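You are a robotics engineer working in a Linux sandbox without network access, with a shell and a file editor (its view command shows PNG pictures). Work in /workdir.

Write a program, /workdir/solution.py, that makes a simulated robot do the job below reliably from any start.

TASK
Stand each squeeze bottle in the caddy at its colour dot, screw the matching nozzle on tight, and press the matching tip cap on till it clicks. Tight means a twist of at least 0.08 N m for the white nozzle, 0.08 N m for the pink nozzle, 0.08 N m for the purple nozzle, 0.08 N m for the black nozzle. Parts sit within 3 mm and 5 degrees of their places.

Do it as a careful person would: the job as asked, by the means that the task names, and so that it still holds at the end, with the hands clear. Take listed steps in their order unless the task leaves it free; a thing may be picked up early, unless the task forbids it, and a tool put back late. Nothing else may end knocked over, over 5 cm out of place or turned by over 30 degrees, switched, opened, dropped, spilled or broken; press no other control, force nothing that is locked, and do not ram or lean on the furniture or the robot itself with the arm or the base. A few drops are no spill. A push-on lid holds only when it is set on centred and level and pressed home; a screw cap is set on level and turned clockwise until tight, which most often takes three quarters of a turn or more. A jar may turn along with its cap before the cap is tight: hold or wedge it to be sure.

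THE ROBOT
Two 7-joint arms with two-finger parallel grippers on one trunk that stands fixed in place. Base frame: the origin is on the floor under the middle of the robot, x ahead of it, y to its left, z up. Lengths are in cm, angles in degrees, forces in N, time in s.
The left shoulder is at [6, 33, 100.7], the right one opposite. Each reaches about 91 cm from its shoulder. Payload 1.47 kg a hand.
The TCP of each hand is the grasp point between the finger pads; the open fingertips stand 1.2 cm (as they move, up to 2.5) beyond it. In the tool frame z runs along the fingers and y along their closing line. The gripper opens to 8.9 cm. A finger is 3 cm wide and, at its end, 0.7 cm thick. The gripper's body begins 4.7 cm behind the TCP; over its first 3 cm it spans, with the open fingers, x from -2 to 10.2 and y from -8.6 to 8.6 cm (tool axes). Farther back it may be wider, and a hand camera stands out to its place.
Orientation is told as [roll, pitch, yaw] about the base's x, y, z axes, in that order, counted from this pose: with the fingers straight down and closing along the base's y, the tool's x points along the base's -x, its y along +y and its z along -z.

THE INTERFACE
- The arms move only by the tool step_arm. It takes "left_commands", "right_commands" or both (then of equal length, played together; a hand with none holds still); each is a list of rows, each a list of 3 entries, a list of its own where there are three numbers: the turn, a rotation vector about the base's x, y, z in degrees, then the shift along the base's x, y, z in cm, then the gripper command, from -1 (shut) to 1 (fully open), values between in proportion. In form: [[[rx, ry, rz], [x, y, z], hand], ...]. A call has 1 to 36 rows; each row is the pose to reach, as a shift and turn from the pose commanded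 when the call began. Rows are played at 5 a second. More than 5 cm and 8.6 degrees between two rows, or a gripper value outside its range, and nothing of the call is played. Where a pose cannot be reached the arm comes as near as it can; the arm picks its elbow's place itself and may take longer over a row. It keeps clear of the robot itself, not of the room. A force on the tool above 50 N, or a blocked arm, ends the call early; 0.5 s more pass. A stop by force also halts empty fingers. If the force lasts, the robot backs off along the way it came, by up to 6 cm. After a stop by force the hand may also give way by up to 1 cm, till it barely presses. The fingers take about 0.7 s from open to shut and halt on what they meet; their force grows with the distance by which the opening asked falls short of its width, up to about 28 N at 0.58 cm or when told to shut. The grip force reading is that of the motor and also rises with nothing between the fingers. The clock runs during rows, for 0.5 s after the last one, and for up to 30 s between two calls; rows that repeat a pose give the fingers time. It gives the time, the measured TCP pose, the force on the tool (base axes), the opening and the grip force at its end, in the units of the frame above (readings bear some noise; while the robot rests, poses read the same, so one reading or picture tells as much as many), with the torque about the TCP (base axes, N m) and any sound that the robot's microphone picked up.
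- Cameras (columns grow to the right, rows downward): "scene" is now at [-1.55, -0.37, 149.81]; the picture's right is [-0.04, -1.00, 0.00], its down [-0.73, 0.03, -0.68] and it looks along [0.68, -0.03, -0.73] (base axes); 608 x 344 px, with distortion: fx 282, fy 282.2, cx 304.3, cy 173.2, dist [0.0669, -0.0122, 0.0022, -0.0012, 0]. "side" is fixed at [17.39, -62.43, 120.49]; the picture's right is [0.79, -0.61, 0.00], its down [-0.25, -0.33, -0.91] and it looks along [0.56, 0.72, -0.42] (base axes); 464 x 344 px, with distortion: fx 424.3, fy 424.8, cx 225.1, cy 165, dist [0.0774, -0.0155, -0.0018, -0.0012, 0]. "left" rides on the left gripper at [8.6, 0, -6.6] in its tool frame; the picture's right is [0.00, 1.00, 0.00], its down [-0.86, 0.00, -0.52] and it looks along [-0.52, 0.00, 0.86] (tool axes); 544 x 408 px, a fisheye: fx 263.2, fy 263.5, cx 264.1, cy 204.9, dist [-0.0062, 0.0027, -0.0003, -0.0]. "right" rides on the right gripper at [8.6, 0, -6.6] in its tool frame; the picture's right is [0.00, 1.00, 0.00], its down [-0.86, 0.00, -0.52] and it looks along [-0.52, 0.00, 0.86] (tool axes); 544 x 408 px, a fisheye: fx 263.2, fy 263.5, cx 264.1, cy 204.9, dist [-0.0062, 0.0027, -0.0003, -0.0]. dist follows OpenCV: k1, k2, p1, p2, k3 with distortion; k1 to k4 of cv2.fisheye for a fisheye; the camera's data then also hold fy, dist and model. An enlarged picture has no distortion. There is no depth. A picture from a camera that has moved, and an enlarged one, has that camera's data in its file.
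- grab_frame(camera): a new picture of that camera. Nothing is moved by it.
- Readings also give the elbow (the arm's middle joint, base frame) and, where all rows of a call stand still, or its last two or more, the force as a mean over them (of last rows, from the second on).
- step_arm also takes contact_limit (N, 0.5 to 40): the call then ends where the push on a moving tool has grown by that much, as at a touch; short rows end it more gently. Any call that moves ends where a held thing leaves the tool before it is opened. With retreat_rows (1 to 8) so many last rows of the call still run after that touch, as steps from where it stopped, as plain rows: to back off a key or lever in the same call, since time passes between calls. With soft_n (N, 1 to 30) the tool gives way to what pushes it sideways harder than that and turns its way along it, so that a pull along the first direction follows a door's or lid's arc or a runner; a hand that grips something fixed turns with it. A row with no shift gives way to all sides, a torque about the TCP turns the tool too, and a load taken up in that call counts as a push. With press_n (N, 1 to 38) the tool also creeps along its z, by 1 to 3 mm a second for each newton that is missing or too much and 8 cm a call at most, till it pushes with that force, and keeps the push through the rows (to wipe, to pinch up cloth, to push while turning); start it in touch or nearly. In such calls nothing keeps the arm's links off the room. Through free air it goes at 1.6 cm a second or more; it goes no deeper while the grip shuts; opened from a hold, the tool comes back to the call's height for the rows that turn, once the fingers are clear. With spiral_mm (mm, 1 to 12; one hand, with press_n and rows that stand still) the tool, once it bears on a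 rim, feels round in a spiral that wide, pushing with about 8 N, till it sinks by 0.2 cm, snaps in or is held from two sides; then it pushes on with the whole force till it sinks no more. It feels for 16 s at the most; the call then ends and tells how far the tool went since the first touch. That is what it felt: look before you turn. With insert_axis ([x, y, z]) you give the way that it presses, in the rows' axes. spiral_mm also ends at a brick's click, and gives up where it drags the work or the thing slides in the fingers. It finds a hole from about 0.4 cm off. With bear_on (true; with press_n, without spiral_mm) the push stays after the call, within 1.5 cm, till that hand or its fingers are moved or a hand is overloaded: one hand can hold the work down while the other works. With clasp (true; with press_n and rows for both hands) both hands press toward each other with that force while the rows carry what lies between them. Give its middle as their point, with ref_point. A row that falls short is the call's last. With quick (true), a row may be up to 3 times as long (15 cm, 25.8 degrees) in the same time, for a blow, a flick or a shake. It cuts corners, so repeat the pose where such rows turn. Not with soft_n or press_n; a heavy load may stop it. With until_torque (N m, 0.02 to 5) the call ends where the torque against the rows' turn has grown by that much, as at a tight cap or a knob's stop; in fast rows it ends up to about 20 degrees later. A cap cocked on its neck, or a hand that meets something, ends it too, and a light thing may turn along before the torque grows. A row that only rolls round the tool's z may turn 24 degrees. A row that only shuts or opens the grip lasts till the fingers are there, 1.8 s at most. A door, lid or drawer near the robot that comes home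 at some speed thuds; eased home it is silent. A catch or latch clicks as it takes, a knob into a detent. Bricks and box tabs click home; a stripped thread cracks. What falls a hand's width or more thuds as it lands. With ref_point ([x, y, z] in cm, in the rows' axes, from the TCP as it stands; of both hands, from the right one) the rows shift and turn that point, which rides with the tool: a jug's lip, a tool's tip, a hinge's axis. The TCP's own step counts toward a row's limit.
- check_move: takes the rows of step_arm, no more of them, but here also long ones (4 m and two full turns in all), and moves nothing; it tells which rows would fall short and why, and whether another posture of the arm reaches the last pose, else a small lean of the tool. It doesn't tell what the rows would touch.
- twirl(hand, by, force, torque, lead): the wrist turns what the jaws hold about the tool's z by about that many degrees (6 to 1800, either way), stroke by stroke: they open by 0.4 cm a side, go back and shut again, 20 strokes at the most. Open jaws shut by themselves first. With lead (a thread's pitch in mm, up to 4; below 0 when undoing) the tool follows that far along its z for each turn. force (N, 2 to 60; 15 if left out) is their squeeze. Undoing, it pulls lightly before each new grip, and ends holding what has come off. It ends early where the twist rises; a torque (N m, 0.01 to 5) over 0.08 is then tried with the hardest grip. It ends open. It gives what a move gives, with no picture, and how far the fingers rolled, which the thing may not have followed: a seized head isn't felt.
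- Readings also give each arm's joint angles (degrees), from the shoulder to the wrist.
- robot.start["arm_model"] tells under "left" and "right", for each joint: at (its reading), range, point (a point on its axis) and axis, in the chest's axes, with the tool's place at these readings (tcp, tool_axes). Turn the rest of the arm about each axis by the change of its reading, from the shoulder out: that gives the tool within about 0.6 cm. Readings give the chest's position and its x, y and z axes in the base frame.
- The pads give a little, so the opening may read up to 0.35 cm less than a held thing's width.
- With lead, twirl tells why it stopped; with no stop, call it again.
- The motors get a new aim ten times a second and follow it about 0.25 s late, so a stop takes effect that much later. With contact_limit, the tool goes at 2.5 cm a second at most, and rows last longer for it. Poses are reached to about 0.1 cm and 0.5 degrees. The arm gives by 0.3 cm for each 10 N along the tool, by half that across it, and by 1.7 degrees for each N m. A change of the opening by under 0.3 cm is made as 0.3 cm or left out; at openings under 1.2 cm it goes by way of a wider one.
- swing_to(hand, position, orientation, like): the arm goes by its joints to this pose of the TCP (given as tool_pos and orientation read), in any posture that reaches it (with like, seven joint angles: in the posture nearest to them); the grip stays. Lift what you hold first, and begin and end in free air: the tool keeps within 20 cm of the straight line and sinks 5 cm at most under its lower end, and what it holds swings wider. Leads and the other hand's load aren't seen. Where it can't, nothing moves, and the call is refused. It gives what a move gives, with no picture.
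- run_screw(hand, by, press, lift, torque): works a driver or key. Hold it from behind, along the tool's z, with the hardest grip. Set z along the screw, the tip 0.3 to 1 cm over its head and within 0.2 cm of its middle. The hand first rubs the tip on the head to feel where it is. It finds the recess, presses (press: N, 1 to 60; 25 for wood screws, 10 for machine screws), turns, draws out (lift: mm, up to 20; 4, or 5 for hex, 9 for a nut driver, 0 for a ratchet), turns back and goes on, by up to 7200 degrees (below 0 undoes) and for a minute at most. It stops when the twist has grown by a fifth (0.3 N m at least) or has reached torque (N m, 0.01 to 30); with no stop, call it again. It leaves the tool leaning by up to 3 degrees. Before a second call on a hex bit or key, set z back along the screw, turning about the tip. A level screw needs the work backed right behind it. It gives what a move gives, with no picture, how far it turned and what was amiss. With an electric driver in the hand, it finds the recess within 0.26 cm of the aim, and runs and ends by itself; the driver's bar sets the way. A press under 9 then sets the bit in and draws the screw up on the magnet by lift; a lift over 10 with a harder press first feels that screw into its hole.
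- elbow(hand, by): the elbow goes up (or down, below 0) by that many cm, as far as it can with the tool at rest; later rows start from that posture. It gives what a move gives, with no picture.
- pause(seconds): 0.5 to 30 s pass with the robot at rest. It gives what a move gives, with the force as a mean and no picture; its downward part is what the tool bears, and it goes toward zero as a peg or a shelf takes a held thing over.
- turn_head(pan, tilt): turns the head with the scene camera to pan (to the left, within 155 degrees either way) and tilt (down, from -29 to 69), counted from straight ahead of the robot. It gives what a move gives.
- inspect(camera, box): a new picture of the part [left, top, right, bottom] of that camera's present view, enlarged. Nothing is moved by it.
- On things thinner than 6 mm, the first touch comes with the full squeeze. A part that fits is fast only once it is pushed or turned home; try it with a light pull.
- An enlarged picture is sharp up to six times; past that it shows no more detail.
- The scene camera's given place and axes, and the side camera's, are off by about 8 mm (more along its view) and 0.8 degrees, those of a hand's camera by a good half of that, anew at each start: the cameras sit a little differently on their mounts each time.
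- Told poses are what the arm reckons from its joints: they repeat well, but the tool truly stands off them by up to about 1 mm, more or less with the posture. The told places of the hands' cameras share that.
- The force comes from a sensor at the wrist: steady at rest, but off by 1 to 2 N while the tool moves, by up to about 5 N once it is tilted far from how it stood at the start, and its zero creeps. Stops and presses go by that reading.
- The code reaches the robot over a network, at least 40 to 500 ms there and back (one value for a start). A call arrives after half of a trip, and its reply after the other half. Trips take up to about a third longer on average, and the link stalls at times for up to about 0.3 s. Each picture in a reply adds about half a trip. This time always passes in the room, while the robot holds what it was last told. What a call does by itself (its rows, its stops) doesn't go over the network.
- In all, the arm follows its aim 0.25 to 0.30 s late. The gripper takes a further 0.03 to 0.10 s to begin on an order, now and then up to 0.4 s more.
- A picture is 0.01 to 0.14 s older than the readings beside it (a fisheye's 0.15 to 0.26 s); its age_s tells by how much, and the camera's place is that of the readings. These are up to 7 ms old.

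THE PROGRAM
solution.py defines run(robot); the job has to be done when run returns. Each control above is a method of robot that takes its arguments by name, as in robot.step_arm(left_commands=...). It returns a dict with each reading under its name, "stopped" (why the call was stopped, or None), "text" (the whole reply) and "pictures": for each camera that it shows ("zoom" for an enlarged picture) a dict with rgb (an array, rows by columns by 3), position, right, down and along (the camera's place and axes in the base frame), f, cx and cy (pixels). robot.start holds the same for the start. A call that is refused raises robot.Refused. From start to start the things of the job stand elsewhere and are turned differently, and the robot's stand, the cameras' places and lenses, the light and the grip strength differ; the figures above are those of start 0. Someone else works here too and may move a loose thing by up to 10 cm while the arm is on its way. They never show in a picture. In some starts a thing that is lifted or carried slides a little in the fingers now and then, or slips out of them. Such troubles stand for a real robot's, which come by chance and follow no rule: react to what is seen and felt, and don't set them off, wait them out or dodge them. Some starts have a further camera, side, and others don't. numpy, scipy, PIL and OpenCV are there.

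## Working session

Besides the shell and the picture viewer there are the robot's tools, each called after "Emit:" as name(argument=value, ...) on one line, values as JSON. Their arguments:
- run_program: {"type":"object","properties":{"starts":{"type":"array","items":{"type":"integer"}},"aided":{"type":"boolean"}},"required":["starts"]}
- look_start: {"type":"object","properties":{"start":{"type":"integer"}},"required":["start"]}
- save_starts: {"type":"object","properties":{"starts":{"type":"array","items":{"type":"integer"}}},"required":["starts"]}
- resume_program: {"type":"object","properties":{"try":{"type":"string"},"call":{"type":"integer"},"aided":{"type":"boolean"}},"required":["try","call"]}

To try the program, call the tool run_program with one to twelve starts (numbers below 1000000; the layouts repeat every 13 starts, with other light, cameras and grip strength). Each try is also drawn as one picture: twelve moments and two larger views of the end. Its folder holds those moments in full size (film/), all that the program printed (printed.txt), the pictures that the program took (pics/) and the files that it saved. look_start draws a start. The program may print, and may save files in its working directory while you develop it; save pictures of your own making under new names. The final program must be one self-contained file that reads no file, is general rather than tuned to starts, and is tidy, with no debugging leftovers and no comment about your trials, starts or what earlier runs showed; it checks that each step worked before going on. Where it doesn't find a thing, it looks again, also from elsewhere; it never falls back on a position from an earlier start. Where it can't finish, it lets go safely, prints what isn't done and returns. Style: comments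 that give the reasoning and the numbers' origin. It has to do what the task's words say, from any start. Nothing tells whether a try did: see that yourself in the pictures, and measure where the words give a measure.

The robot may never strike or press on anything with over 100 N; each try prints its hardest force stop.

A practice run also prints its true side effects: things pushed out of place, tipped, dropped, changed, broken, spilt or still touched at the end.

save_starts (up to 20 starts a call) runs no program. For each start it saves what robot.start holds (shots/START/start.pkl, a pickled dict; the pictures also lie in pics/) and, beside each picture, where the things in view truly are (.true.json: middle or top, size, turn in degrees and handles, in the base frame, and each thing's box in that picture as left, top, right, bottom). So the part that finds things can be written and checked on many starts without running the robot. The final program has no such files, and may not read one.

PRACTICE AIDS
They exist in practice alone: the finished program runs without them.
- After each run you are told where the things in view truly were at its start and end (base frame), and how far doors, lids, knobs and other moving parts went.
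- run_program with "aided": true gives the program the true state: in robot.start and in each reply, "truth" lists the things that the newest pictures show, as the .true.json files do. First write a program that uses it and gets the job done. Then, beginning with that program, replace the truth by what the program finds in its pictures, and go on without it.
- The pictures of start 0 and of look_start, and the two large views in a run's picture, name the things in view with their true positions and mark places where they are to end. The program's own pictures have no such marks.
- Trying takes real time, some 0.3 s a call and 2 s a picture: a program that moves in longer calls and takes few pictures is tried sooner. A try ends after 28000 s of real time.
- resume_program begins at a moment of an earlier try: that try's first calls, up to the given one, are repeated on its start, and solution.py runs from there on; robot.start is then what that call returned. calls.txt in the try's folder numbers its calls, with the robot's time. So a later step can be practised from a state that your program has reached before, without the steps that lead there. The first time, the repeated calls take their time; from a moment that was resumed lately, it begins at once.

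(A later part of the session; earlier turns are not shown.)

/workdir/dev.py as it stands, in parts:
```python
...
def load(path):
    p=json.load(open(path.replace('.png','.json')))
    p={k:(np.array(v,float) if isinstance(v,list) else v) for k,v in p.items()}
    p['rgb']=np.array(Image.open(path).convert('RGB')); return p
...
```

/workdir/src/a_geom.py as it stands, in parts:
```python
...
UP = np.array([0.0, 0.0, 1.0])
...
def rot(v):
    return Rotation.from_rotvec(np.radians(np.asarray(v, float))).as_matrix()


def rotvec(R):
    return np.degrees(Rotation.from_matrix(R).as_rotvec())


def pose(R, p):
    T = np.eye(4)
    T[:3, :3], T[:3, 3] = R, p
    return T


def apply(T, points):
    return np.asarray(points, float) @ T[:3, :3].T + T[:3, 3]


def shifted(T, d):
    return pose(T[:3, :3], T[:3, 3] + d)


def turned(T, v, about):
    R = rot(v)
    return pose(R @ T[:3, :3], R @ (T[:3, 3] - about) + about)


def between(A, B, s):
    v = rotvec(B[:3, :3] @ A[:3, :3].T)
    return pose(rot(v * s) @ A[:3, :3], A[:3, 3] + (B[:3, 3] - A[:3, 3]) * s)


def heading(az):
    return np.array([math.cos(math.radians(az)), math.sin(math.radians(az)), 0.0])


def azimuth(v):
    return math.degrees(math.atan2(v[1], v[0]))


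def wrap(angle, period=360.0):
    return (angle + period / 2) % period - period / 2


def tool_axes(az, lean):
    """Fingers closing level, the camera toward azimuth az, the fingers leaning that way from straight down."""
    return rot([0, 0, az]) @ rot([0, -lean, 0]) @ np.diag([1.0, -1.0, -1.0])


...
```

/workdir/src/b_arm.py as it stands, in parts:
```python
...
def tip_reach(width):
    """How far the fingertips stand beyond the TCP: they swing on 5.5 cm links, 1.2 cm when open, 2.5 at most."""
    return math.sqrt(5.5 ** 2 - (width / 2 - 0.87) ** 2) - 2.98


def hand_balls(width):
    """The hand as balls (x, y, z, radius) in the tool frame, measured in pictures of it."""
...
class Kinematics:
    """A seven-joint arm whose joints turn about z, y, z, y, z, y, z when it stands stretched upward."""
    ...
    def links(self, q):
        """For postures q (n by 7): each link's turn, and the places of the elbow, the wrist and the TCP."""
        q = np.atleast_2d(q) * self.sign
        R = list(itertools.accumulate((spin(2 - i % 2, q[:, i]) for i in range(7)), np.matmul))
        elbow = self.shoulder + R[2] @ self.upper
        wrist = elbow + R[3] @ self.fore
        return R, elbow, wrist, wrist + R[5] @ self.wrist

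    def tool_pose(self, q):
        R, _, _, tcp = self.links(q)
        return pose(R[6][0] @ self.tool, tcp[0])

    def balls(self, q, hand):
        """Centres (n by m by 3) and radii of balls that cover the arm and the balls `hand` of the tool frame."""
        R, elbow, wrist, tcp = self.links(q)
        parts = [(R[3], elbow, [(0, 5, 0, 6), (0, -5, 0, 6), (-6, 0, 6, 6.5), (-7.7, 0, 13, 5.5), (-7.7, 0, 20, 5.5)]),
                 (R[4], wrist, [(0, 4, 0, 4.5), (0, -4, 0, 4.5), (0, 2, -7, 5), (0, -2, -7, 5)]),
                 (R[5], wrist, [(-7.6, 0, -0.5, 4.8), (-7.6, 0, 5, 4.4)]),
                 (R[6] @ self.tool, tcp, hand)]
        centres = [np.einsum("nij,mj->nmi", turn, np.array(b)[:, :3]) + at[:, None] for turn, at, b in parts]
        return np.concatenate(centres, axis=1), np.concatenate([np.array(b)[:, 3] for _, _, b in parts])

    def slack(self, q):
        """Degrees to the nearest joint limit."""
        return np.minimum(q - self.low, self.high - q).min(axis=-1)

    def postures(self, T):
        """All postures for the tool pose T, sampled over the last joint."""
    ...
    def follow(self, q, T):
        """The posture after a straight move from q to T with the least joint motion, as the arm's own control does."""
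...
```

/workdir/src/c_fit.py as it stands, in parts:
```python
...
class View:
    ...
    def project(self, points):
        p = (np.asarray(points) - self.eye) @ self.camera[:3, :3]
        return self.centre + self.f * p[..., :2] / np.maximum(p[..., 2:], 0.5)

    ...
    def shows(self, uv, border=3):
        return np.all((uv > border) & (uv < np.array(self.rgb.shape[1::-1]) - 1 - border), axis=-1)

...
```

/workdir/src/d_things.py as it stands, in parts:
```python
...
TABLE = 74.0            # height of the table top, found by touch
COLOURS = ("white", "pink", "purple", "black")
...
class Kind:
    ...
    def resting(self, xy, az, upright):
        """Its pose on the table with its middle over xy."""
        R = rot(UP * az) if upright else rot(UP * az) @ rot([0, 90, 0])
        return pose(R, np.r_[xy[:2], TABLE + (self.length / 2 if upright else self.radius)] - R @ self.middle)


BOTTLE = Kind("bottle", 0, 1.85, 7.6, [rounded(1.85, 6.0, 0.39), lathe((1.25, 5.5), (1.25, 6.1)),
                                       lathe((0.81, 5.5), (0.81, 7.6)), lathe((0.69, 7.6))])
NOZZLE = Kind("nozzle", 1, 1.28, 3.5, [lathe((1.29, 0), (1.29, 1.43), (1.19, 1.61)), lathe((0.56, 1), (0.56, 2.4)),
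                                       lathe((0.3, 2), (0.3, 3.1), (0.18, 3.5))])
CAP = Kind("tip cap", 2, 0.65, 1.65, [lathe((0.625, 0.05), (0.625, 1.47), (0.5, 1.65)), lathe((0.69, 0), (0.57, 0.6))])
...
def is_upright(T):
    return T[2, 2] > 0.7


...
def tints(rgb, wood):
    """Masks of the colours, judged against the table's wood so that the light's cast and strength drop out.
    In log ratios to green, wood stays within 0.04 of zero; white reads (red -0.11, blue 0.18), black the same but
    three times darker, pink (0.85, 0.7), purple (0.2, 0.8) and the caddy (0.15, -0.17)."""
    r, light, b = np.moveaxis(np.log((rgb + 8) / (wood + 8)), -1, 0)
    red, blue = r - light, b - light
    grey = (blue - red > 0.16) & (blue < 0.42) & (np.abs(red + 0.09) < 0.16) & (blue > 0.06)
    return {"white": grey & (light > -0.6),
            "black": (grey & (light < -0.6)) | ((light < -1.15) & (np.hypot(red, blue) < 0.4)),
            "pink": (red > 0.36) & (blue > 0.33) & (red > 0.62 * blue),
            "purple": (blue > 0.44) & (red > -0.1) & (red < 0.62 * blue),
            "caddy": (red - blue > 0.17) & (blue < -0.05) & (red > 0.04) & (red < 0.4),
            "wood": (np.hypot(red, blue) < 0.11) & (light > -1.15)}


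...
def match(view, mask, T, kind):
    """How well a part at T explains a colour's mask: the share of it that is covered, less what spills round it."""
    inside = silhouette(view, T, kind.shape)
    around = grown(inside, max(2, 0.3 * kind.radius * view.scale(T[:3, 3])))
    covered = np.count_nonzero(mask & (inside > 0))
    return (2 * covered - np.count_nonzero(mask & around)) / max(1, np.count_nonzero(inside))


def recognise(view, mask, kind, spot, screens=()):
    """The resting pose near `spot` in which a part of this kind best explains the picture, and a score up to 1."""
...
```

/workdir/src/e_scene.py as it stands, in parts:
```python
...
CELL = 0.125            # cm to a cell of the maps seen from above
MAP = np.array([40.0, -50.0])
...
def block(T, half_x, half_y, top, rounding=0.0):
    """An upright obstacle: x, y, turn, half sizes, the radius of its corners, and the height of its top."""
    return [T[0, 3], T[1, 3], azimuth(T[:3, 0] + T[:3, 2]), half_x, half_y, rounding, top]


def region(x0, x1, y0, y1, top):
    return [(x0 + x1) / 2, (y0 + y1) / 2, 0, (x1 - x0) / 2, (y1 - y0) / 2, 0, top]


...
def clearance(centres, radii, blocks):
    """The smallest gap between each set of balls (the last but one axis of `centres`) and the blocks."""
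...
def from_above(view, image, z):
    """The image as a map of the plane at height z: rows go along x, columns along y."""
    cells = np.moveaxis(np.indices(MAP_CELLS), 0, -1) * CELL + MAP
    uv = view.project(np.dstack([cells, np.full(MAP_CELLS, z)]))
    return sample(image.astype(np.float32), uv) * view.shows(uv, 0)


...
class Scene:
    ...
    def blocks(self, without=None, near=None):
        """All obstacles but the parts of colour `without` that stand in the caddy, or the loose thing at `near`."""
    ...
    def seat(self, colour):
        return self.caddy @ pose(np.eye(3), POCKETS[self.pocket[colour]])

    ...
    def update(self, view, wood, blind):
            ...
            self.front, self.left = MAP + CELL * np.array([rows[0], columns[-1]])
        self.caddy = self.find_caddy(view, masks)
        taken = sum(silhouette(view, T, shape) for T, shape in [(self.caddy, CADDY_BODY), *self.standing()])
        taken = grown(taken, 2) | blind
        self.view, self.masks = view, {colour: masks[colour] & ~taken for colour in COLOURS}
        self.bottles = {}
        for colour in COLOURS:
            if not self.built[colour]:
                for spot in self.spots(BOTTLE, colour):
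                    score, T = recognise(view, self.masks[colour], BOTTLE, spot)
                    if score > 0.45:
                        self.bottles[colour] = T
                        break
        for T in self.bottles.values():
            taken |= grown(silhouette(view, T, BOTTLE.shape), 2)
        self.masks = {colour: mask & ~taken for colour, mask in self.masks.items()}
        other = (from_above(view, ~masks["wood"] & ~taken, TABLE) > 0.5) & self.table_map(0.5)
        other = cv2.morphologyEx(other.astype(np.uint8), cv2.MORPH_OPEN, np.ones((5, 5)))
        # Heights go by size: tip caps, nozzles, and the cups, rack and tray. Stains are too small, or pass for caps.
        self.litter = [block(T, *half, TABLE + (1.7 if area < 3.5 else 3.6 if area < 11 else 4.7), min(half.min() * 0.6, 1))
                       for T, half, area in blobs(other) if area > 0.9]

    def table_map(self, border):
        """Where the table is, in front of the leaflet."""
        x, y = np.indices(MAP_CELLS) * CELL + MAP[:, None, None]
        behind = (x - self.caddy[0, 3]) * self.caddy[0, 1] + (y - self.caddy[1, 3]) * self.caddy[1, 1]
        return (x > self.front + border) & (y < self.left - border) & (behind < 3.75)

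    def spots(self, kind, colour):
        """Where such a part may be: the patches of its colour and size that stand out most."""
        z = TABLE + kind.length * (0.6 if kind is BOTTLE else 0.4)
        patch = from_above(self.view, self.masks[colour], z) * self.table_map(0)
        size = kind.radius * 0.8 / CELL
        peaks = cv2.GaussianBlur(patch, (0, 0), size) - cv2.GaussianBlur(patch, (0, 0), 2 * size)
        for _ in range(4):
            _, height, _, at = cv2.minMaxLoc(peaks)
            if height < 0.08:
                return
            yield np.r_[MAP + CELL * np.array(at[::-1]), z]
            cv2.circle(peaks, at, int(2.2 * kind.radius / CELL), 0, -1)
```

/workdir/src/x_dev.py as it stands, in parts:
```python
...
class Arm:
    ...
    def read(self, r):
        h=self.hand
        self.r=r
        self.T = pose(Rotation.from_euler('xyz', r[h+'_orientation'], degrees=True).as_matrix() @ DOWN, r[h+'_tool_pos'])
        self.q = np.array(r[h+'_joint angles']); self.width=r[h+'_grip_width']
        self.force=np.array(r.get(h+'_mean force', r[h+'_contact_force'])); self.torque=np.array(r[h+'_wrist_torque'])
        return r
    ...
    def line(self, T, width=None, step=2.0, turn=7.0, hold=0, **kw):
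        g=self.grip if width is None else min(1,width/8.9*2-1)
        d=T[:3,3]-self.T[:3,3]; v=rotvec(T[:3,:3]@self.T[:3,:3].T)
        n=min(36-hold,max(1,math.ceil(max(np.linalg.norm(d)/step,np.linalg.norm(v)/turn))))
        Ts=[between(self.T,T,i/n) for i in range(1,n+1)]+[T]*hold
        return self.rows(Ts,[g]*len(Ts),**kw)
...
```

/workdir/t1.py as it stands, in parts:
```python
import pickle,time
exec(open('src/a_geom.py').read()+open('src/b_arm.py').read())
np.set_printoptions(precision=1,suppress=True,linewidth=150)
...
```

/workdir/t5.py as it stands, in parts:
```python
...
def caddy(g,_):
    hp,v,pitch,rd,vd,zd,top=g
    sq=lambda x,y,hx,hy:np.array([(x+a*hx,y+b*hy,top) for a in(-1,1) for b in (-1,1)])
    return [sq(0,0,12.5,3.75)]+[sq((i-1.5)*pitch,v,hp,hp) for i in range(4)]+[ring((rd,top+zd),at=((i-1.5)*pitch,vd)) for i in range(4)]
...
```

View /workdir/v/m.png

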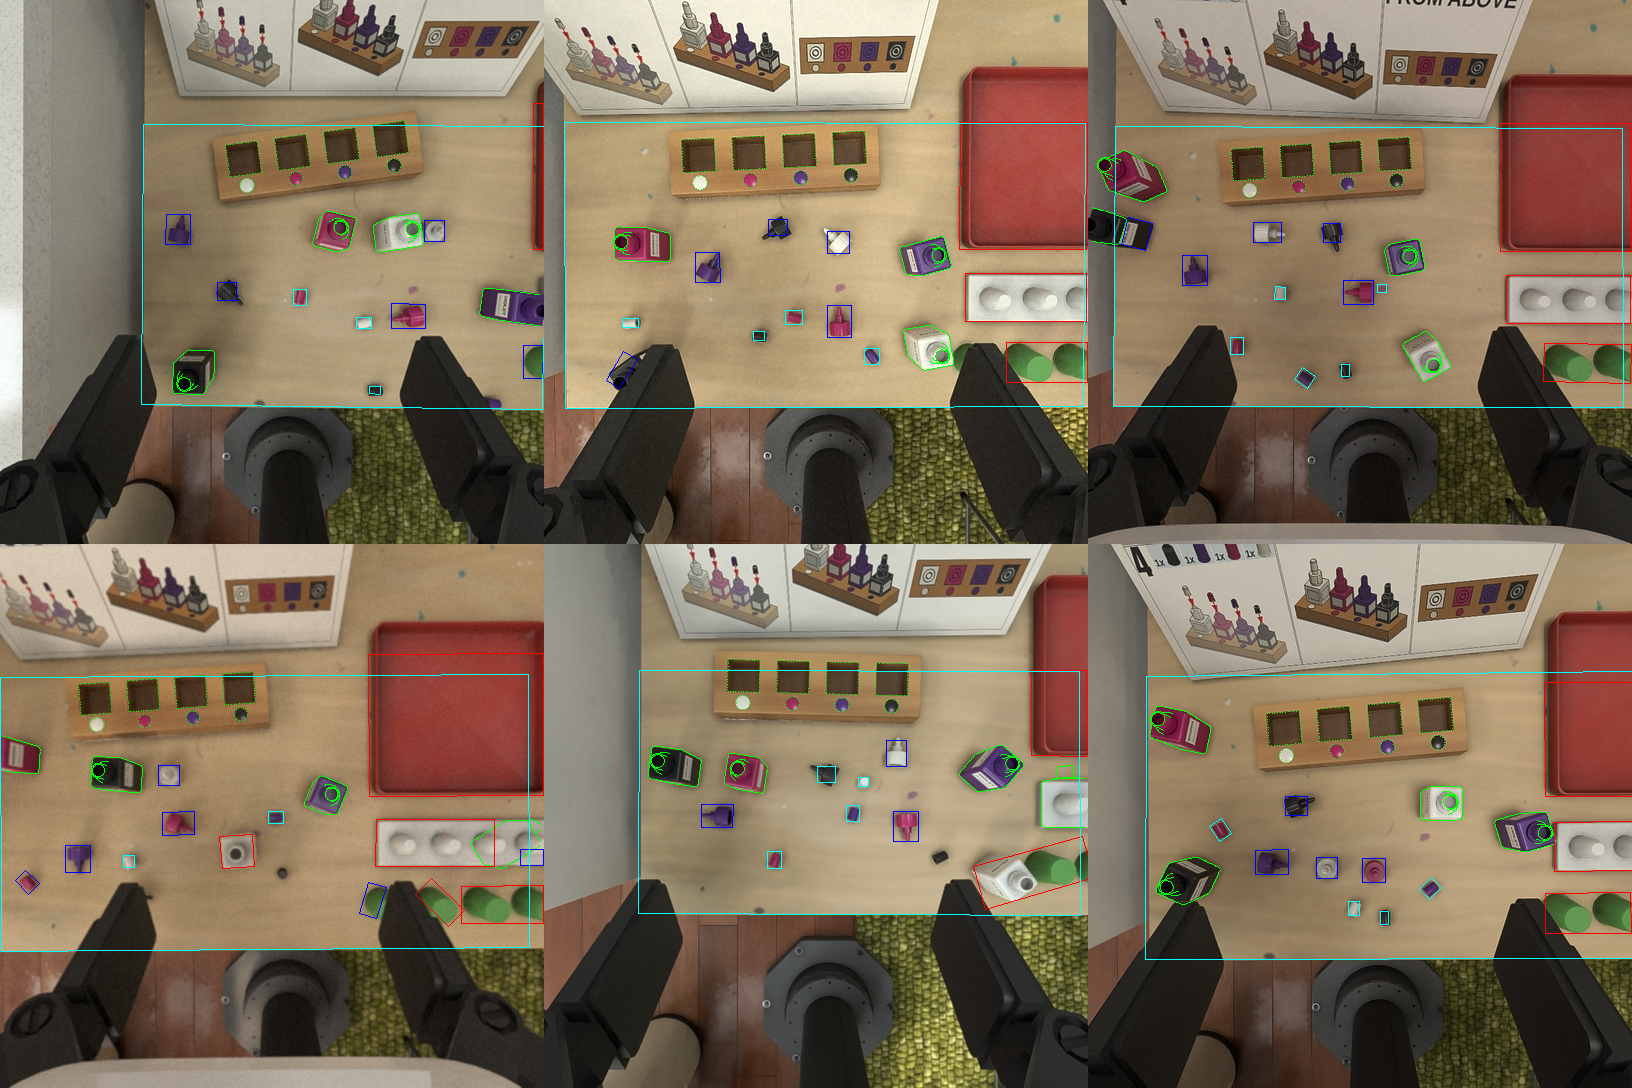

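```bash
cd /workdir; python - <<'E'
s=open('src/d_things.py').read()
s=s.replace('''    return (2 * covered - np.count_nonzero(mask & around)) / max(1, np.count_nonzero(inside))''','''    in_picture = view.shows(view.project(apply(T, np.vstack([piece.points for piece in kind.shape])))).mean()
    return in_picture * (2 * covered - np.count_nonzero(mask & around)) / max(1, np.count_nonzero(inside))''')
s=s.replace('''"wood": (np.hypot(red, blue) < 0.11) & (light > -1.15)}''','''"wood": (np.hypot(red, blue) < 0.11) & (light > -0.9)}''')
open('src/d_things.py','w').write(s)
s=open('src/e_scene.py').read()
a=s.index("                for spot in self.spots(BOTTLE, colour):"); b=s.index("        for T in self.bottles.values():\n            taken")
s=s[:a]+'''                T = self.best(BOTTLE, colour, lambda spot: recognise(view, self.masks[colour], BOTTLE, spot), 0.5)
                if T is not None:
                    self.bottles[colour] = T
'''+s[b:]
a=s.index("    def spots("); 
s=s[:a]+'''    def best(self, kind, colour, examine, enough):
        """Examine the patches of this colour that stand out most at the part's size; the best pose, if good enough."""
        z = TABLE + kind.length * (0.6 if kind is BOTTLE else 0.4)
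        patch = from_above(self.view, self.masks[colour], z) * self.table_map(0)
        size = kind.radius * 0.8 / CELL
        peaks = cv2.GaussianBlur(patch, (0, 0), size) - cv2.GaussianBlur(patch, (0, 0), 2 * size)
        found = (enough, None)
        for _ in range(6):
            _, height, _, at = cv2.minMaxLoc(peaks)
            if height < 0.08 or found[0] > enough + 0.15:
                break
            found = max(found, examine(np.r_[MAP + CELL * np.array(at[::-1]), z]), key=lambda result: result[0])
            cv2.circle(peaks, at, int(2.2 * kind.radius / CELL), 0, -1)
        return found[1]


'''
s=s.replace("block(T, *half, TABLE + (1.7","block(T, *(half + 0.25), TABLE + (1.7").replace("if area > 0.9]","if area > 0.7]").replace("area < 3.5","area < 3.2")
open('src/e_scene.py','w').write(s)
s=open('src/b_arm.py').read()
a=s.index("    def balls(self"); b=s.index("    def slack")
s=s[:a]+'''    def balls(self, q):
        """Centres (n by m by 3) and radii of balls that cover the arm from its elbow to its wrist; and the tool's
        axes and place."""
        R, elbow, wrist, tcp = self.links(q)
        parts = [(R[3], elbow, [(0, 5, 0, 6), (0, -5, 0, 6), (-6, 0, 6, 6.5), (-7.7, 0, 13, 5.5), (-7.7, 0, 20, 5.5)]),
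                 (R[4], wrist, [(0, 4, 0, 4.5), (0, -4, 0, 4.5), (0, 2, -7, 5), (0, -2, -7, 5)]),
                 (R[5], wrist, [(-7.6, 0, -0.5, 4.8), (-7.6, 0, 5, 4.4)])]
        centres = [np.einsum("nij,mj->nmi", turn, np.array(b)[:, :3]) + at[:, None] for turn, at, b in parts]
        return np.concatenate(centres, axis=1), np.array([b[3] for part in parts for b in part[2]]), R[6] @ self.tool, tcp

'''+s[b:]
open('src/b_arm.py','w').write(s)
E
sed -i '/for k in (NOZZLE,CAP)/,+1d' t8.py; python t8.py | sed 's/array//; s/np.float64//' | tr -d '\n' | sed 's/\([0-9] [0-9.]*s \)/\n\1/g; s/  */ /g'
cat > src/f_move.py <<'E'
# ---------------------------------------------------------------- planning motions

class Room:
    """How near an arm comes to things, with its jaws at some opening and perhaps a part (kind, pose in the tool
    frame) in them."""

    def __init__(self, kin, blocks, opening, held=None, other=None):
        self.kin, self.blocks, self.other = kin, np.array(blocks), other
        self.hand = hand_balls(opening)
        if held is not None:
            kind, at = held
            r = kind.radius * 1.1
            axis = apply(at, np.linspace(r * 0.7, kind.length - r * 0.4, 4)[:, None] * UP)
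            self.hand = np.vstack([self.hand, np.column_stack([axis, np.full(4, r)])])

    def gap(self, centres, radii):
        gap = clearance(centres, radii, self.blocks)
        if self.other is not None:
            apart = np.linalg.norm(centres[..., None, :] - self.other[0], axis=-1) - self.other[1]
            gap = np.minimum(gap, (apart.min(-1) - radii).min(-1) - 2)
        return gap

    def hand_gap(self, T):
        return self.gap(apply(T, self.hand[:, :3]), self.hand[:, 3])

    def arm_gap(self, q):
        return self.gap(*self.kin.balls(q)[:2]) - 1.2       # the links' places are known only to about a centimetre

    def whole_gap(self, q):
        _, _, R, tcp = self.kin.balls(q)
        hand = np.einsum("nij,mj->nmi", R, self.hand[:, :3]) + tcp[:, None]
        return np.minimum(self.arm_gap(q), self.gap(hand, self.hand[:, 3]))

    def strain(self, q):
        """A posture's cost: near a joint's limit, near things, with the elbow nearly straight or swung far out."""
        q = np.atleast_2d(q)
        return (1.5 * (20 - self.kin.slack(q)).clip(0) + 8 * (3 - self.arm_gap(q)).clip(0) + (50 - q[:, 3]).clip(0)
                + 0.1 * np.abs(q[:, 2]))

    def through(self, q, poses):
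        """The highest strain on straight moves from posture q through these poses; infinite if they cannot be made."""
        passed = [q]
        for T in poses:
            passed.append(self.kin.follow(passed[-1], T))
            if passed[-1] is None:
                return math.inf
        passed = np.array(passed)
        return self.strain(passed).max() if self.arm_gap(passed).min() > 0 else math.inf

    def stances(self, poses):
        """(cost, posture) pairs at the first pose from which straight moves lead through the others."""
        if min(self.hand_gap(T) for T in poses) < 0 or not len(self.kin.postures(poses[-1])):
            return []
        q, found = self.kin.postures(poses[0]), []
        q = q[self.arm_gap(q) > 0] if len(q) else q
        q = q[np.argsort(self.strain(q))] if len(q) else q
        for _ in range(12):
            if len(q):
                found.append((self.through(q[0], poses[1:]), q[0]))
                q = q[np.abs(q - q[0]).max(1) > 18]
        return sorted((f for f in found if f[0] < math.inf), key=lambda f: f[0])

    def along(self, start, poses, stances):
        """Postures from `start` to one of the stances that keep the tool on these poses: the shortest way through
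        all postures of all the poses, so that the elbow and the wrist may change sides on the way."""
        layers = [start[None]]
        ends = np.minimum(self.whole_gap(np.array([start, stances[0][1]])) - 0.1, 0.7)
        for T in poses:
            margin = min([0.7] + [e for e, P in zip(ends, (poses[0], poses[-1])) if math.dist(T[:3, 3], P[:3, 3]) < 5])
            q = self.kin.postures(T)
            if not len(q) or self.hand_gap(T) < margin:
                return None
            layers.append(q[self.arm_gap(q) > min(margin, 0.3)])
        layers.append(np.array([q for _, q in stances]))
        nodes, layer = np.vstack(layers), np.repeat(range(len(layers)), [len(q) for q in layers])
        a, b = spatial.cKDTree(nodes).query_pairs(24, p=np.inf, output_type="ndarray").T
        keep = np.abs(layer[a] - layer[b]) < 2
        a, b, toll = a[keep], b[keep], 1 + self.strain(nodes) / 25
        lengths = (np.linalg.norm(nodes[a] - nodes[b], axis=1) + 0.01) * (toll[a] + toll[b]) / 2
        graph = sparse.csr_matrix((lengths, (a, b)), shape=(len(nodes),) * 2)
        far, previous = sparse.csgraph.dijkstra(graph, directed=False, indices=0, return_predecessors=True)
        total = far[-len(stances):] + 8 * np.array([cost for cost, _ in stances])
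        if not np.isfinite(total.min()):
            return None
        way = [len(nodes) - len(stances) + total.argmin()]
        while way[-1]:
            way.append(previous[way[-1]])
        return nodes[way[::-1]]

    def hops(self, way, stray):
        """Cut a way into swings that are clear, and short enough for the tool to stray little from a straight line."""
        gaps, hops, i = self.whole_gap(way), [], 0
        while i < len(way) - 1:
            for j in range(len(way) - 1, i, -1):
                if np.abs(way[j] - way[i]).max() < 45:
                    q = np.linspace(way[i], way[j], 12)
                    tcp = self.kin.links(q)[3]
                    off = tcp - np.linspace(tcp[0], tcp[-1], 12)
                    straight = np.linalg.norm(off, axis=1).max() < stray and off[:, 2].min() > -2
                    if straight and self.whole_gap(q).min() > min(1.5 if j > i + 1 else 0.3, gaps[i] - 0.15, gaps[j] - 0.15):
                        break
            else:
                return None
            hops.append(way[j])
            i = j
        return hops

    def route(self, start, goal, stances, carrying):
        """Swings from posture `start` to a stance at the pose `goal`. A part is carried as low as can be, so that it
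        does not fall far if it slips."""
        here = self.kin.tool_pose(start)
        x, y, z, w = Rotation.from_matrix(goal[:3, :3] @ here[:3, :3].T).as_quat()
        twist = wrap(2 * math.degrees(math.atan2(z, w)))
        level = turned(goal, -twist * UP, goal[:3, 3])
        for rise, back in ((0, 0), (3, 0), (6, 0), (4, 6), (10, 3), (16, 6), (24, 6)):
            for turn in (twist, twist - math.copysign(360, twist)):
                size = max(math.dist(here[:3, 3], goal[:3, 3]) / 3, abs(turn) / 12, np.linalg.norm(rotvec(level[:3, :3] @ here[:3, :3].T)) / 10)
                poses = [between(here, level, s) for s in np.linspace(0, 1, int(size) + 2)]
                poses = [turned(T, UP * turn * s, T[:3, 3]) for T, s in zip(poses, np.linspace(0, 1, len(poses)))]
                lifts = np.linspace(0, 1, rise // 3 + 1)[:-1]
                aside = np.array([-back, 0, rise])
                poses = ([shifted(here, aside * s) for s in lifts] + [shifted(T, aside) for T in poses]
                         + [shifted(goal, aside * s) for s in lifts[::-1]])
                way = self.along(start, poses, stances)
                hops = None if way is None else self.hops(way, 2.5 if carrying else 7)
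                if hops is not None:
                    return hops
        for _, q in stances * (not carrying):
            way = np.linspace(start, q, 25)
            hops = self.hops(way, 7) if self.whole_gap(way)[3:-3].min() > 1.5 else None
            if hops is not None:
                return hops
        return None


# ---------------------------------------------------------------- grasps

HOVER = 6.0             # over a part, high enough for the open fingers to clear it and the camera to see it
ABOVE = 4.0             # over its place, where the held part clears the pocket, the neck or the tip by 1.5 cm or more
STAND_BACK = 10.0       # from there, the camera sees that place beyond the fingertips

# Along a part's axis: the middle of what the pads grip, and how low the fingers may reach and still clear the caddy,
# the bottle's shoulder or the nozzle's skirt when the part is in place.
GRIP_AT = {BOTTLE: (4.5, 3.5), NOZZLE: (0.72, -0.45), CAP: (0.75, -0.35)}
# How high each part's base ends over the base of the one under it (for a nozzle: when set on, before it is turned).
SEAT = {BOTTLE: 0.0, NOZZLE: 7.2, CAP: 2.38}


def pinch(kind, foot, az, lean):
    """The tool at an upright part, the fingers' lower corner at the height of `foot` and just past the axis."""
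    R = tool_axes(az, lean)
    return pose(R, foot + heading(az) * min(0.3, 0.06 * lean - 1.5) - R @ [-1.5, 0, tip_reach(2 * kind.radius)])


def straddle(kind, T, opening, lean, roll, reverse):
    """The tool at a lying part, the fingertips just off the table; None if the pads would hold too little of it."""
    base, az = T[:3, 3], azimuth(T[:3, 2])
    axis, tip = heading(az), tip_reach(2 * kind.radius)
    R, down = rot(axis * roll) @ tool_axes(az + 180 * reverse, lean), rot(axis * roll) @ -UP
    corners = np.array([(x, y * (opening / 2 + 0.35), tip - 0.36) for x in (-1.21, 1.21) for y in (-1, 1)]) @ R.T
    floor = TABLE + 0.36 + (0.8 if kind is BOTTLE else 0.14)
    tcp = base + down * (floor - base[2] - corners[:, 2].min()) / down[2]
    s = np.arange(-6, 6, 0.05)
    x, _, z = ((base + s[:, None] * axis - tcp) @ R).T
    padded = s[(np.abs(x) < 1.4) & (z < tip - 0.3) & (z > tip - 3.2)]
    if len(padded) * 0.05 < 1.5:
        return None
    middle, low = GRIP_AT[kind]
    return pose(R, tcp + axis * max(middle - padded.mean(), low + 0.36 - (corners @ axis).min()))


def grasps(kind, T):
    """Ways to take a part that rests at T, as (cost, tool pose, opening, direct). A direct one leaves the tool
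    leaning, with its camera on top, when the part is upright; any other serves to move the part on the table."""
    found = []
    for extra, spare in ((0, 1.4), (12, 0.7)):
        opening = 2 * kind.radius + spare
        if is_upright(T):
            square = kind is BOTTLE
            for az in azimuth(T[:3, 0]) + np.arange(0, 360, 90) if square else range(-105, 106, 15):
                for lean, low in itertools.product((0, 25, 38, 48, 58, 68), (3.5, 4.4) if square else (0.02,)):
                    cost = extra + 0.4 * abs(lean - 48) + 8 * (low > 4) + 0.05 * abs(wrap(az))
                    found.append((cost, pinch(kind, np.r_[T[:2, 3], TABLE + low], az, lean), opening, lean > 30))
        else:
            for lean, roll, reverse in itertools.product((-30, -20, -12, 0, 15, 30, 45), (0, -8, 8, -16, 16), (0, 1)):
                tool = straddle(kind, T, opening, lean, roll, reverse) if kind is not BOTTLE or not roll else None
                if tool is not None:
                    cost = extra + 2.5 * abs(roll) + (1.0 if kind is CAP else 0.15) * abs(lean)
                    found.append((cost, tool, opening, lean <= 0 and not reverse))
    return sorted(found, key=lambda g: g[0])


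def approach(tool):
    """The poses on the way to setting a part down: standing back to look, above the place, and at it."""
    back = shifted(tool, UP * 1.5 - tool[:3, 2] * STAND_BACK)
    above = shifted(tool, UP * ABOVE)
    return [back, between(back, above, 0.5), above, tool]


class Planner:
    """Chooses the arm, the grasp and the postures for a part's way from the table to its place."""

    def __init__(self, scene, kins):
        self.scene, self.kins = scene, kins

    def goal(self, kind, colour):
        """The part's pose in its place."""
        under = self.scene.built[colour][-1][1] if kind.level else self.scene.seat(colour)
        return pose(self.scene.caddy[:3, :3], under[:3, 3] + UP * SEAT[kind])

    def placings(self, hand, kind, colour, grip):
        """For a part held at `grip` (its pose in the tool frame): (cost, the part's pose in its place, stances)."""
        goal, found = self.goal(kind, colour), []
        room = Room(self.kins[hand], self.scene.blocks(), 2 * kind.radius + 0.8)
        room.blocks = np.array(self.scene.blocks(without=colour))
        tool = goal @ np.linalg.inv(grip)
        square = azimuth(goal[:3, 1]) - azimuth(np.cross(UP, tool[:3, 1]))
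        for az in (0, -90, 90) if kind is BOTTLE else range(-75, 76, 15):
            at = turned(goal, UP * (round(square / 90) * 90 + az if kind is BOTTLE else square + az), goal[:3, 3])
            stances = room.stances(approach(at @ np.linalg.inv(grip)))
            if stances:
                found.append((stances[0][0] + 0.15 * abs(az), at, stances))
        return sorted(found, key=lambda f: f[0])

    def picking(self, hand, T, kind, tool, opening, blocks):
        return Room(self.kins[hand], blocks, opening).stances([shifted(tool, UP * HOVER), shifted(tool, UP * 2), tool])

    def direct(self, kind, colour, T, blocks, at_work):
        """The cheapest (cost, hand, tool pose, opening, stances) for taking the part at T straight to its place."""
        best, placed = (math.inf,), {}
        for cost, tool, opening, direct in grasps(kind, T):
            for hand in self.kins if direct and cost < best[0] else ():
                stances = self.picking(hand, T, kind, tool, opening, blocks)
                if stances:
                    grip = np.linalg.inv(tool) @ T
                    key = hand, round(grip[2, 2], 2)
                    if key not in placed:
                        placed[key] = self.placings(hand, kind, colour, grip)
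                    if placed[key]:
                        total = cost + stances[0][0] + placed[key][0][0] + 8 * (hand != at_work)
                        best = min(best, (total, hand, tool, opening, stances), key=lambda plan: plan[0])
        return best

    def clearings(self, kind, T, blocks):
        """Free places on the table for a part, best first: in the middle of both arms' reach, and with room around."""
        scene = self.scene
        x, y = np.meshgrid(np.arange(scene.front + 7, 68, 1.5), np.arange(-24, min(scene.left - 8, 24), 1.5))
        spots = np.column_stack([x.ravel(), y.ravel(), np.full(x.size, TABLE + 0.5)])
        around = [b for b in blocks if b[6] > TABLE + 0.5]
        free = clearance(spots[:, None], np.array([kind.length / 2]), around)
        cost = 0.25 * np.hypot(spots[:, 0] - 60, spots[:, 1] - scene.caddy[1, 3] / 3) - free.clip(max=5)
        chosen = []
        for i in np.argsort(cost):
            if free[i] > 1.5 and len(chosen) < 5 and all(math.dist(spots[i], other) > 5 for other in chosen):
                chosen.append(spots[i])
        return chosen

    def detour(self, kind, colour, T, blocks):
        """For a part with no direct way: (hand, tool pose, opening, stances, a pose on the table that has one)."""
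        picks = []
        for cost, tool, opening, _ in grasps(kind, T):
            for hand in self.kins if len(picks) < 30 else ():
                stances = self.picking(hand, T, kind, tool, opening, blocks)
                picks += [(cost + stance[0], hand, tool, opening, stances) for stance in stances[:1]]
        picks.sort(key=lambda pick: pick[0])
        upright = is_upright(T)
        turns = [0] if upright and kind is not BOTTLE else [0, -25, 25, 45] if upright else [180, 140, -140, 90, -90, 0]
        for spot, az in itertools.product(self.clearings(kind, T, blocks) if picks else (), turns):
            rest = kind.resting(spot, az, upright)
            if self.direct(kind, colour, rest, blocks, None)[0] < 90:
                for _, hand, tool, opening, stances in picks[:8]:
                    if self.settings(hand, kind, rest, np.linalg.inv(tool) @ T, opening, blocks):
                        return hand, tool, opening, stances, rest
        return None

    def settings(self, hand, kind, rest, grip, opening, blocks):
        """Ways to put a held part down at `rest`, or turned where that looks the same: (cost, its pose, stances)."""
        found = []
        for az in range(0, 360, 90 if kind is BOTTLE else 30) if is_upright(rest) else [0]:
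            at = turned(rest, UP * az, rest[:3, 3])
            stances = self.picking(hand, at, kind, at @ np.linalg.inv(grip), opening, blocks)
            found += [(stance[0], at, stances) for stance in stances[:1]]
        return sorted(found, key=lambda f: f[0])

    def strokes(self, colour, foot, at_work):
        """The best (hand, lean, azimuth, sweep, stances) for turning a nozzle clockwise, stroke by stroke."""
        best = (math.inf,)
        options = [(0.8 * (70 - sweep) + 0.5 * abs(lean - 48) + 8 * (hand != at_work), hand, lean, az, sweep) for hand in self.kins
                   for lean in (36, 48, 60) for az in range(-45, 91, 15) for sweep in (70, 55, 40, 25)]
        for cost, hand, lean, az, sweep in sorted(options):
            if cost < best[0]:
                poses = [pinch(NOZZLE, foot - UP * 0.4, az - a, lean) for a in np.linspace(0, sweep, 6)]
                stances = self.stroke_room(hand, colour).stances([shifted(poses[0], UP * HOVER), *poses])
                if stances and cost + stances[0][0] < best[0]:
                    best = (cost + stances[0][0], hand, lean, az, sweep, stances)
        return best[1:]

    def stroke_room(self, hand, colour):
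        return Room(self.kins[hand], self.scene.blocks(without=colour), 3.6)


E
cat > t9.py <<'E'
exec(open('lib.py').read())
def layout(s):
    th={}
    for f in glob.glob(f'shots/{s}/pics/*.true.json'):
        for t in json.load(open(f))['things']: th.setdefault(t['name'],[]).append(t)
    return th
def park_pose(h):
    s=1 if h=='left' else -1; return pose(tool_axes(20*s,15),[33,48*s,110])
def sim(s,seed):
    rng=np.random.default_rng(seed); st=pickle.load(open(f'shots/{s}/start.pkl','rb')); th=layout(s)
    kins={h:Kinematics(st,h) for h in ('right','left')}; sc=Scene(); cup=max(th['green dosing cup'],key=lambda t:t['centre'][1])['centre']
    sc.front=cup[0]-6.2; sc.left=cup[1]+52.3; c=th['bottle caddy'][0]; sc.caddy=pose(rot(UP*c['yaw']),[*c['centre'][:2],74]); sc.pocket=dict(zip(COLOURS,range(4)))
    fixed=[region(cup[0]-2.5,cup[0]+2.5,-90,cup[1]+2.5,78.7),region(cup[0]+4.5,cup[0]+11,-90,cup[1]-1,78.7),region(cup[0]+13,cup[0]+36,-90,cup[1]-.5,78.7)]
    parts={}
    for k,n in ((BOTTLE,'squeeze bottle'),(NOZZLE,'nozzle'),(CAP,'tip cap')):
        for col in COLOURS:
            t=th[f'{col} {n}'][0]; parts[k,col]=k.resting(t['centre'],t['yaw']+180*rng.integers(2)*(t['tilt']>45),t['tilt']<45)
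    def refresh():
        sc.bottles={c:T for (k,c),T in parts.items() if k is BOTTLE}
        sc.litter=fixed+[block(shifted(T,T[:3,:3]@k.middle),(k.length/2 if not is_upright(T) else k.radius)+.3,k.radius+.3,74+(3.6 if k is NOZZLE else 1.7),.6) for (k,c),T in parts.items() if k is not BOTTLE]
    P=Planner(sc,kins); refresh(); q={h:Room(kins[h],sc.blocks(),8.9).stances([park_pose(h)])[0][1] for h in kins}; log=[]; at='right'
    def go(h,goal,stances,opening,blocks,held=None):
        t=time.time(); room=Room(kins[h],blocks,opening,held); hops=room.route(q[h],goal,stances,held is not None)
        if hops is None: q[h]=stances[0][1]; return 'NOROUTE'
        tcp=kins[h].links(np.array(hops))[3]; z0=max(kins[h].links(q[h])[3][0,2],goal[2,3]); q[h]=hops[-1]
        return f'{len(hops)}'+(f'^{tcp[:,2].max()-z0:.0f}' if held and tcp[:,2].max()-z0>1.5 else '')
    def use(h):
        nonlocal at
        if h!=at:
            r=go(at,park_pose(at),Room(kins[at],sc.blocks(),8.9).stances([park_pose(at)]),5,sc.blocks()); at=h
            if r=='NOROUTE': log.append('NOPARK')
    for k in (BOTTLE,NOZZLE,CAP):
        todo=list(COLOURS); n=0
        while todo and n<9:
            n+=1; refresh(); t=time.time(); bl={c:sc.blocks(near=apply(parts[k,c],k.middle)) for c in todo}
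            plans={c:P.direct(k,c,parts[k,c],bl[c],at) for c in todo}; c=min(todo,key=lambda c:plans[c][0]); T=parts[k,c]
            if plans[c][0]<math.inf:
                cost,h,tool,op,stn=plans[c]; use(h); r1=go(h,shifted(tool,UP*HOVER),stn,op,sc.blocks()); grip=np.linalg.inv(tool)@T
                del parts[k,c]; refresh(); q[h]=kins[h].follow(q[h],shifted(tool,UP*3)); pl=P.placings(h,k,c,grip)
                for _,goal,stn in pl[:3]:
                    q0=q[h]; ps=approach(goal@np.linalg.inv(grip)); r2=go(h,ps[0],stn,2*k.radius,sc.blocks(),(k,grip))
                    if r2!='NOROUTE': break
                    q[h]=q0
                for T2 in ps[1:3]: q[h]=kins[h].follow(q[h],T2) if r2!='NOROUTE' else q[h]
                sc.built[c].append((k,goal)); todo.remove(c); lam=math.degrees(math.acos(-grip[2,2]))
                log.append(f'{c[:2]}{k.name[0]}:{h[0]}{cost:.0f}/l{lam:.0f}/{r1},{r2}'+('n' if op<2*k.radius+1 else ''))
                if k is NOZZLE:
                    r=P.strokes(c,goal[:3,3]+UP*.1,h)
                    if not r: log.append('NOSTROKE')
                    else:
                        h,lean,az,sw,stn=r; use(h); log.append(f'[{h[0]} l{lean} {az}>{sw} {go(h,shifted(pinch(NOZZLE,goal[:3,3]-UP*.3,az,lean),UP*HOVER),stn,3.6,sc.blocks())}]')
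                    sc.built[c][-1]=(k,shifted(goal,-UP*.75))
            else:
                for c in todo:
                    r=P.detour(k,c,parts[k,c],bl[c])
                    if r: break
                if not r: log.append(f'STUCK {k.name} {todo}'); break
                h,tool,op,stn,rest=r; use(h); r1=go(h,shifted(tool,UP*HOVER),stn,op,sc.blocks()); grip=np.linalg.inv(tool)@parts[k,c]; q[h]=kins[h].follow(q[h],shifted(tool,UP*3))
                _,rest,stn=P.settings(h,k,rest,grip,op,bl[c])[0]
                r2=go(h,shifted(rest@np.linalg.inv(grip),UP*HOVER),stn,2*k.radius,bl[c],(k,grip)); parts[k,c]=rest
                log.append(f'MOVE {c[:2]}{k.name[0]}:{h[0]}/{r1},{r2}/{time.time()-t:.0f}s')
    return log
if __name__=='__main__':
    for s in map(int,sys.argv[2:]):
        t=time.time(); log=sim(s,int(sys.argv[1])); print(s,f'{time.time()-t:.0f}s',' '.join(log),flush=True)
E
export OMP_NUM_THREADS=1 OPENBLAS_NUM_THREADS=1; echo; timeout 550 python t9.py 0 0 1 2 3
```

```text
0 1.4s 48.0 22.625 {'white': 0, 'pink': 1, 'purple': 2, 'black': 3} [0.04 0.15] white (([0.03, 0.2 ]), 0.7) [(0.79)] pink (([0.04, 0.21]), -0.9) [(0.69)] purple (([0.35, 1.99]), -0.6) [(0.73)] black (([0.13, 0.11]), -0.5) [(0.68)] 
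1 2.3s 48.125 37.375 {'white': 0, 'pink': 1, 'purple': 2, 'black': 3} [0.27 0.05] white (([0.2, 0.1]), 0.2) [(0.73)] pink (([0.23, 0.03]), -0.7) [(0.77)] purple (([0.14, 0.02]), -0.0) [(0.79)] black None 
2 1.4s 48.0 37.25 {'white': 0, 'pink': 1, 'purple': 2, 'black': 3} [ 0.15 -0.06] white (([0.14, 0.03]), 2.2) [(0.74)] pink (([ 0.13, -0.1 ]), 0.2) [(0.76)] purple (([ 0.03, -0.01]), -1.2) [(0.74)] black (([-0.36, -1.85]), 2.5) [(0.71)] 
3 2.0s 48.0 41.375 {'white': 0, 'pink': 1, 'purple': 2, 'black': 3} [0.21 0.11] white (([0.07, 0.07]), -0.0) [(0.73)] pink (([0.23, 0.17]), 0.0) [(0.56)] purple (([0.13, 0.07]), 0.1) [(0.67)] black (([0.22, 0.05]), -1.6) [(0.63)] 
4 1.1s 53.125 27.75 {'white': 0, 'pink': 1, 'purple': 2, 'black': 3} [0.27 0.18] white (([ 6.16, -8.47]), -37.8) [(0.7)] pink (([0.2, 0.1]), -0.0) [(0.75)] purple (([0.26, 0.09]), -1.0) [(0.75)] black (([0.19, 0.1 ]), -1.3) [(0.72)] 
5 1.1s 48.5 32.75 {'white': 0, 'pink': 1, 'purple': 2, 'black': 3} [0.51 0.1 ] white (([0.48, 0.04]), 1.2) [(0.78)] pink (([0.52, 0.2 ]), 0.0) [(0.76)] purple (([0.42, 0.08]), -1.6) [(0.7)] black (([0.45, 0.02]), 0.4) [(0.67)] 
0 16s pub:r1/l48/6,5^9 whb:r1/l48/3,2 pib:r2/l48/2,1 blb:r6/l38/3,3 whn:r1/l48/2,1 [r l60 60>70 6] pin:r3/l78/4,8 [r l48 60>70 11] bln:l12/l78/5,6 [r l48 60>70 4] pun:l22/l78/5,NOROUTE [l l48 15>70 NOROUTE] pit:l1/l90/2,4 put:l2/l90/3,3^3 wht:l2/l90/NOROUTE,5^4 blt:l3/l90/4,4^2
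1 16s blb:r3/l48/NOROUTE,1 pub:r6/l48/8,9 pib:l9/l48/NOROUTE,2 whb:l2/l48/5,2 pun:l4/l70/3,4 [l l48 30>70 3] pin:l4/l70/7,6 [l l48 45>70 5] whn:l5/l70/5,7 [l l48 0>70 6] bln:l14/l90/4,11 [l l48 0>70 3] blt:l2/l90/3,4^2 put:l2/l90/9,9^5 pit:l3/l90/5,4 MOVE wht:l/7,2/0s wht:l5/l90/6,13^10
2 14s pub:r6/l48/2,7^2 pib:l11/l48/10,1 blb:l4/l48/3,2 whb:l5/l48/1,2 pun:l3/l78/10,11^6 [l l48 30>70 1] pin:l3/l70/4,6 [l l48 45>70 5] whn:l5/l78/4,4 [l l48 60>70 5] MOVE bln:l/10,5/2s bln:l2/l78/5,11^6 [l l48 0>70 5] blt:l1/l90/2,4 put:l2/l90/9,8^5 wht:l5/l90/5,4 pit:l7/l90/5,5
3 21s blb:l9/l48/NOROUTE,2 whb:l2/l48/4,2 pub:l2/l48/2,1 pib:l6/l48/3,2 whn:l1/l48/2,2 [l l48 60>70 4] bln:l2/l78/2,5 [l l48 30>70 2] pun:l3/l70/3,3 [l l48 45>70 5] pin:l4/l70/3,5 [l l48 45>70 4] blt:l1/l48/3,1 put:l3/l90/5,4 wht:l5/l90/4,6 MOVE pit:l/9,4/1s pit:l4/l90/6,12^10
```

```bash
cd /workdir; ls src
cat > t10.py <<'E'
src=open('t9.py').read().split("if __name__")[0]; exec(src)
orig=Room.route
def dbg(self,start,goal,stances,carrying):
    r=orig(self,start,goal,stances,carrying)
    if r is None:
        here=self.kin.tool_pose(start); print('NOROUTE carrying',carrying,'start',start.round(),here[:3,3],self.whole_gap(start[None]),'goal',goal[:3,3],self.hand_gap(goal),[(round(c),q.round().astype(int).tolist()) for c,q in stances[:4]])
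        oa,oh=self.along,self.hops; out=[]
        def al(s,poses,st):
            w=oa(s,poses,st); out.append('way' if w is not None else 'unreach' if min(len(self.kin.postures(T)) for T in poses)==0 else 'hand' if min(self.hand_gap(T) for T in poses)<.7 else 'graph'); return w
        self.along=al; orig(self,start,goal,stances,carrying); print('   ',out)
    return r
Room.route=dbg
for s in map(int,sys.argv[1:]): print(s); sim(s,0)
E
export OMP_NUM_THREADS=1 OPENBLAS_NUM_THREADS=1; python t10.py 0 1 3
```

```text
a_geom.py
b_arm.py
c_fit.py
d_things.py
e_scene.py
f_move.py
k0.py
x_dev.py
0
NOROUTE carrying True start [-121.  -72.  107.   83.   76.   66.  149.] [71.41 17.16 79.85] [1.27] goal [69.92 -4.45 87.12] 6.536360168457032 [(1, [36, 46, 7, 91, -116, 57, 138]), (3, [19, 50, 31, 92, -127, 68, 132]), (5, [4, 61, 53, 94, -140, 79, 123]), (14, [63, 51, -30, 89, -99, 39, 144])]
    ['unreach', 'graph', 'unreach', 'graph', 'unreach', 'unreach', 'graph', 'graph', 'unreach', 'graph', 'unreach', 'graph', 'unreach', 'unreach']
NOROUTE carrying True start [-121.  -72.  107.   83.   76.   66.  149.] [71.41 17.16 79.85] [1.27] goal [69.9  -1.48 87.12] 6.748929405212403 [(0, [31, 39, 4, 101, -140, 45, 153]), (2, [13, 42, 25, 103, -144, 52, 144]), (5, [-5, 51, 47, 104, -151, 60, 132]), (12, [48, 41, -16, 99, -137, 38, 162])]
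    ['unreach', 'graph', 'unreach', 'unreach', 'unreach', 'unreach', 'graph', 'graph', 'unreach', 'graph', 'unreach', 'graph', 'unreach', 'unreach']
NOROUTE carrying True start [-121.  -72.  107.   83.   76.   66.  149.] [71.41 17.16 79.85] [1.27] goal [70.72 -7.3  87.12] 7.45306625366211 [(8, [31, 63, 29, 69, -113, 81, 123]), (9, [19, 72, 53, 70, -133, 92, 117]), (11, [65, 64, -32, 69, -67, 51, 123]), (13, [12, 84, 72, 72, -153, 101, 108])]
    ['unreach', 'graph', 'unreach', 'graph', 'unreach', 'unreach', 'unreach', 'graph', 'unreach', 'graph', 'unreach', 'graph', 'unreach', 'unreach']
NOROUTE carrying False start [-121.  -72.  107.   83.   76.   66.  149.] [71.41 17.16 79.85] [0.75] goal [80.63 -3.01 90.49] 2.720426559448242 [(7, [50, 69, -43, 47, 1, 39, 57]), (9, [55, 76, -60, 47, 25, 41, 48]), (13, [57, 82, -75, 45, 44, 45, 42]), (16, [43, 65, -25, 47, -22, 41, 66])]
    ['unreach', 'unreach', 'unreach', 'unreach', 'unreach', 'unreach', 'unreach', 'graph', 'unreach', 'unreach', 'unreach', 'graph', 'unreach', 'unreach']
NOROUTE carrying False start [  22.   62.   23.   71. -137.   66.  133.] [79.18 -3.14 88.85] [2.22] goal [59.08 -6.12 82.66] 4.514631404876709 [(0, [37, 46, -1, 74, 1, 61, 144]), (2, [23, 48, 20, 73, -17, 62, 153]), (2, [51, 48, -22, 73, 18, 62, 135]), (4, [63, 55, -44, 72, 38, 68, 126])]
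    ['unreach', 'unreach', 'unreach', 'unreach', 'unreach', 'unreach', 'unreach', 'unreach', 'unreach', 'unreach', 'unreach', 'unreach', 'unreach', 'unreach']
1
NOROUTE carrying False start [-122.  -78.   34.  130.   54.  114.  -66.] [ 33. -48. 110.] [4.14] goal [53.49 25.5  86.24] 2.8277663135528566 [(0, [46, 44, 3, 86, -77, 11, 84]), (5, [18, 54, 46, 86, -103, 33, 84]), (7, [49, 61, 26, 54, 109, -37, -114]), (7, [7, 68, 68, 88, -116, 48, 78])]
    ['unreach', 'graph', 'graph', 'graph', 'graph', 'graph', 'unreach', 'graph', 'graph', 'graph', 'graph', 'graph', 'way', 'unreach']
NOROUTE carrying False start [-122.  -78.   34.  130.   54.  114.  -66.] [ 33.  48. 110.] [4.15] goal [68.3  25.6  86.24] 2.827767028808594 [(0, [14, 27, -1, 127, 26, -23, -15]), (1, [3, 26, 0, 108, -133, 2, 135]), (2, [25, 27, -17, 128, 7, -22, 6]), (2, [1, 28, 18, 124, 44, -26, -36])]
    ['graph', 'graph', 'graph', 'graph', 'graph', 'graph', 'graph', 'graph', 'graph', 'graph', 'graph', 'graph', 'way', 'unreach']
3
NOROUTE carrying False start [-122.  -78.   34.  130.   54.  114.  -66.] [ 33.  48. 110.] [4.14] goal [70.6  24.02 86.24] 2.8277667903900148 [(1, [14, 30, 0, 121, 28, -20, -18]), (1, [14, 31, -11, 99, -141, -3, 147]), (1, [2, 30, 1, 103, -126, 1, 126]), (1, [22, 30, -12, 123, 8, -19, 3])]
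    ['graph', 'graph', 'graph', 'graph', 'graph', 'graph', 'graph', 'graph', 'graph', 'graph', 'graph', 'graph', 'way', 'unreach']
```

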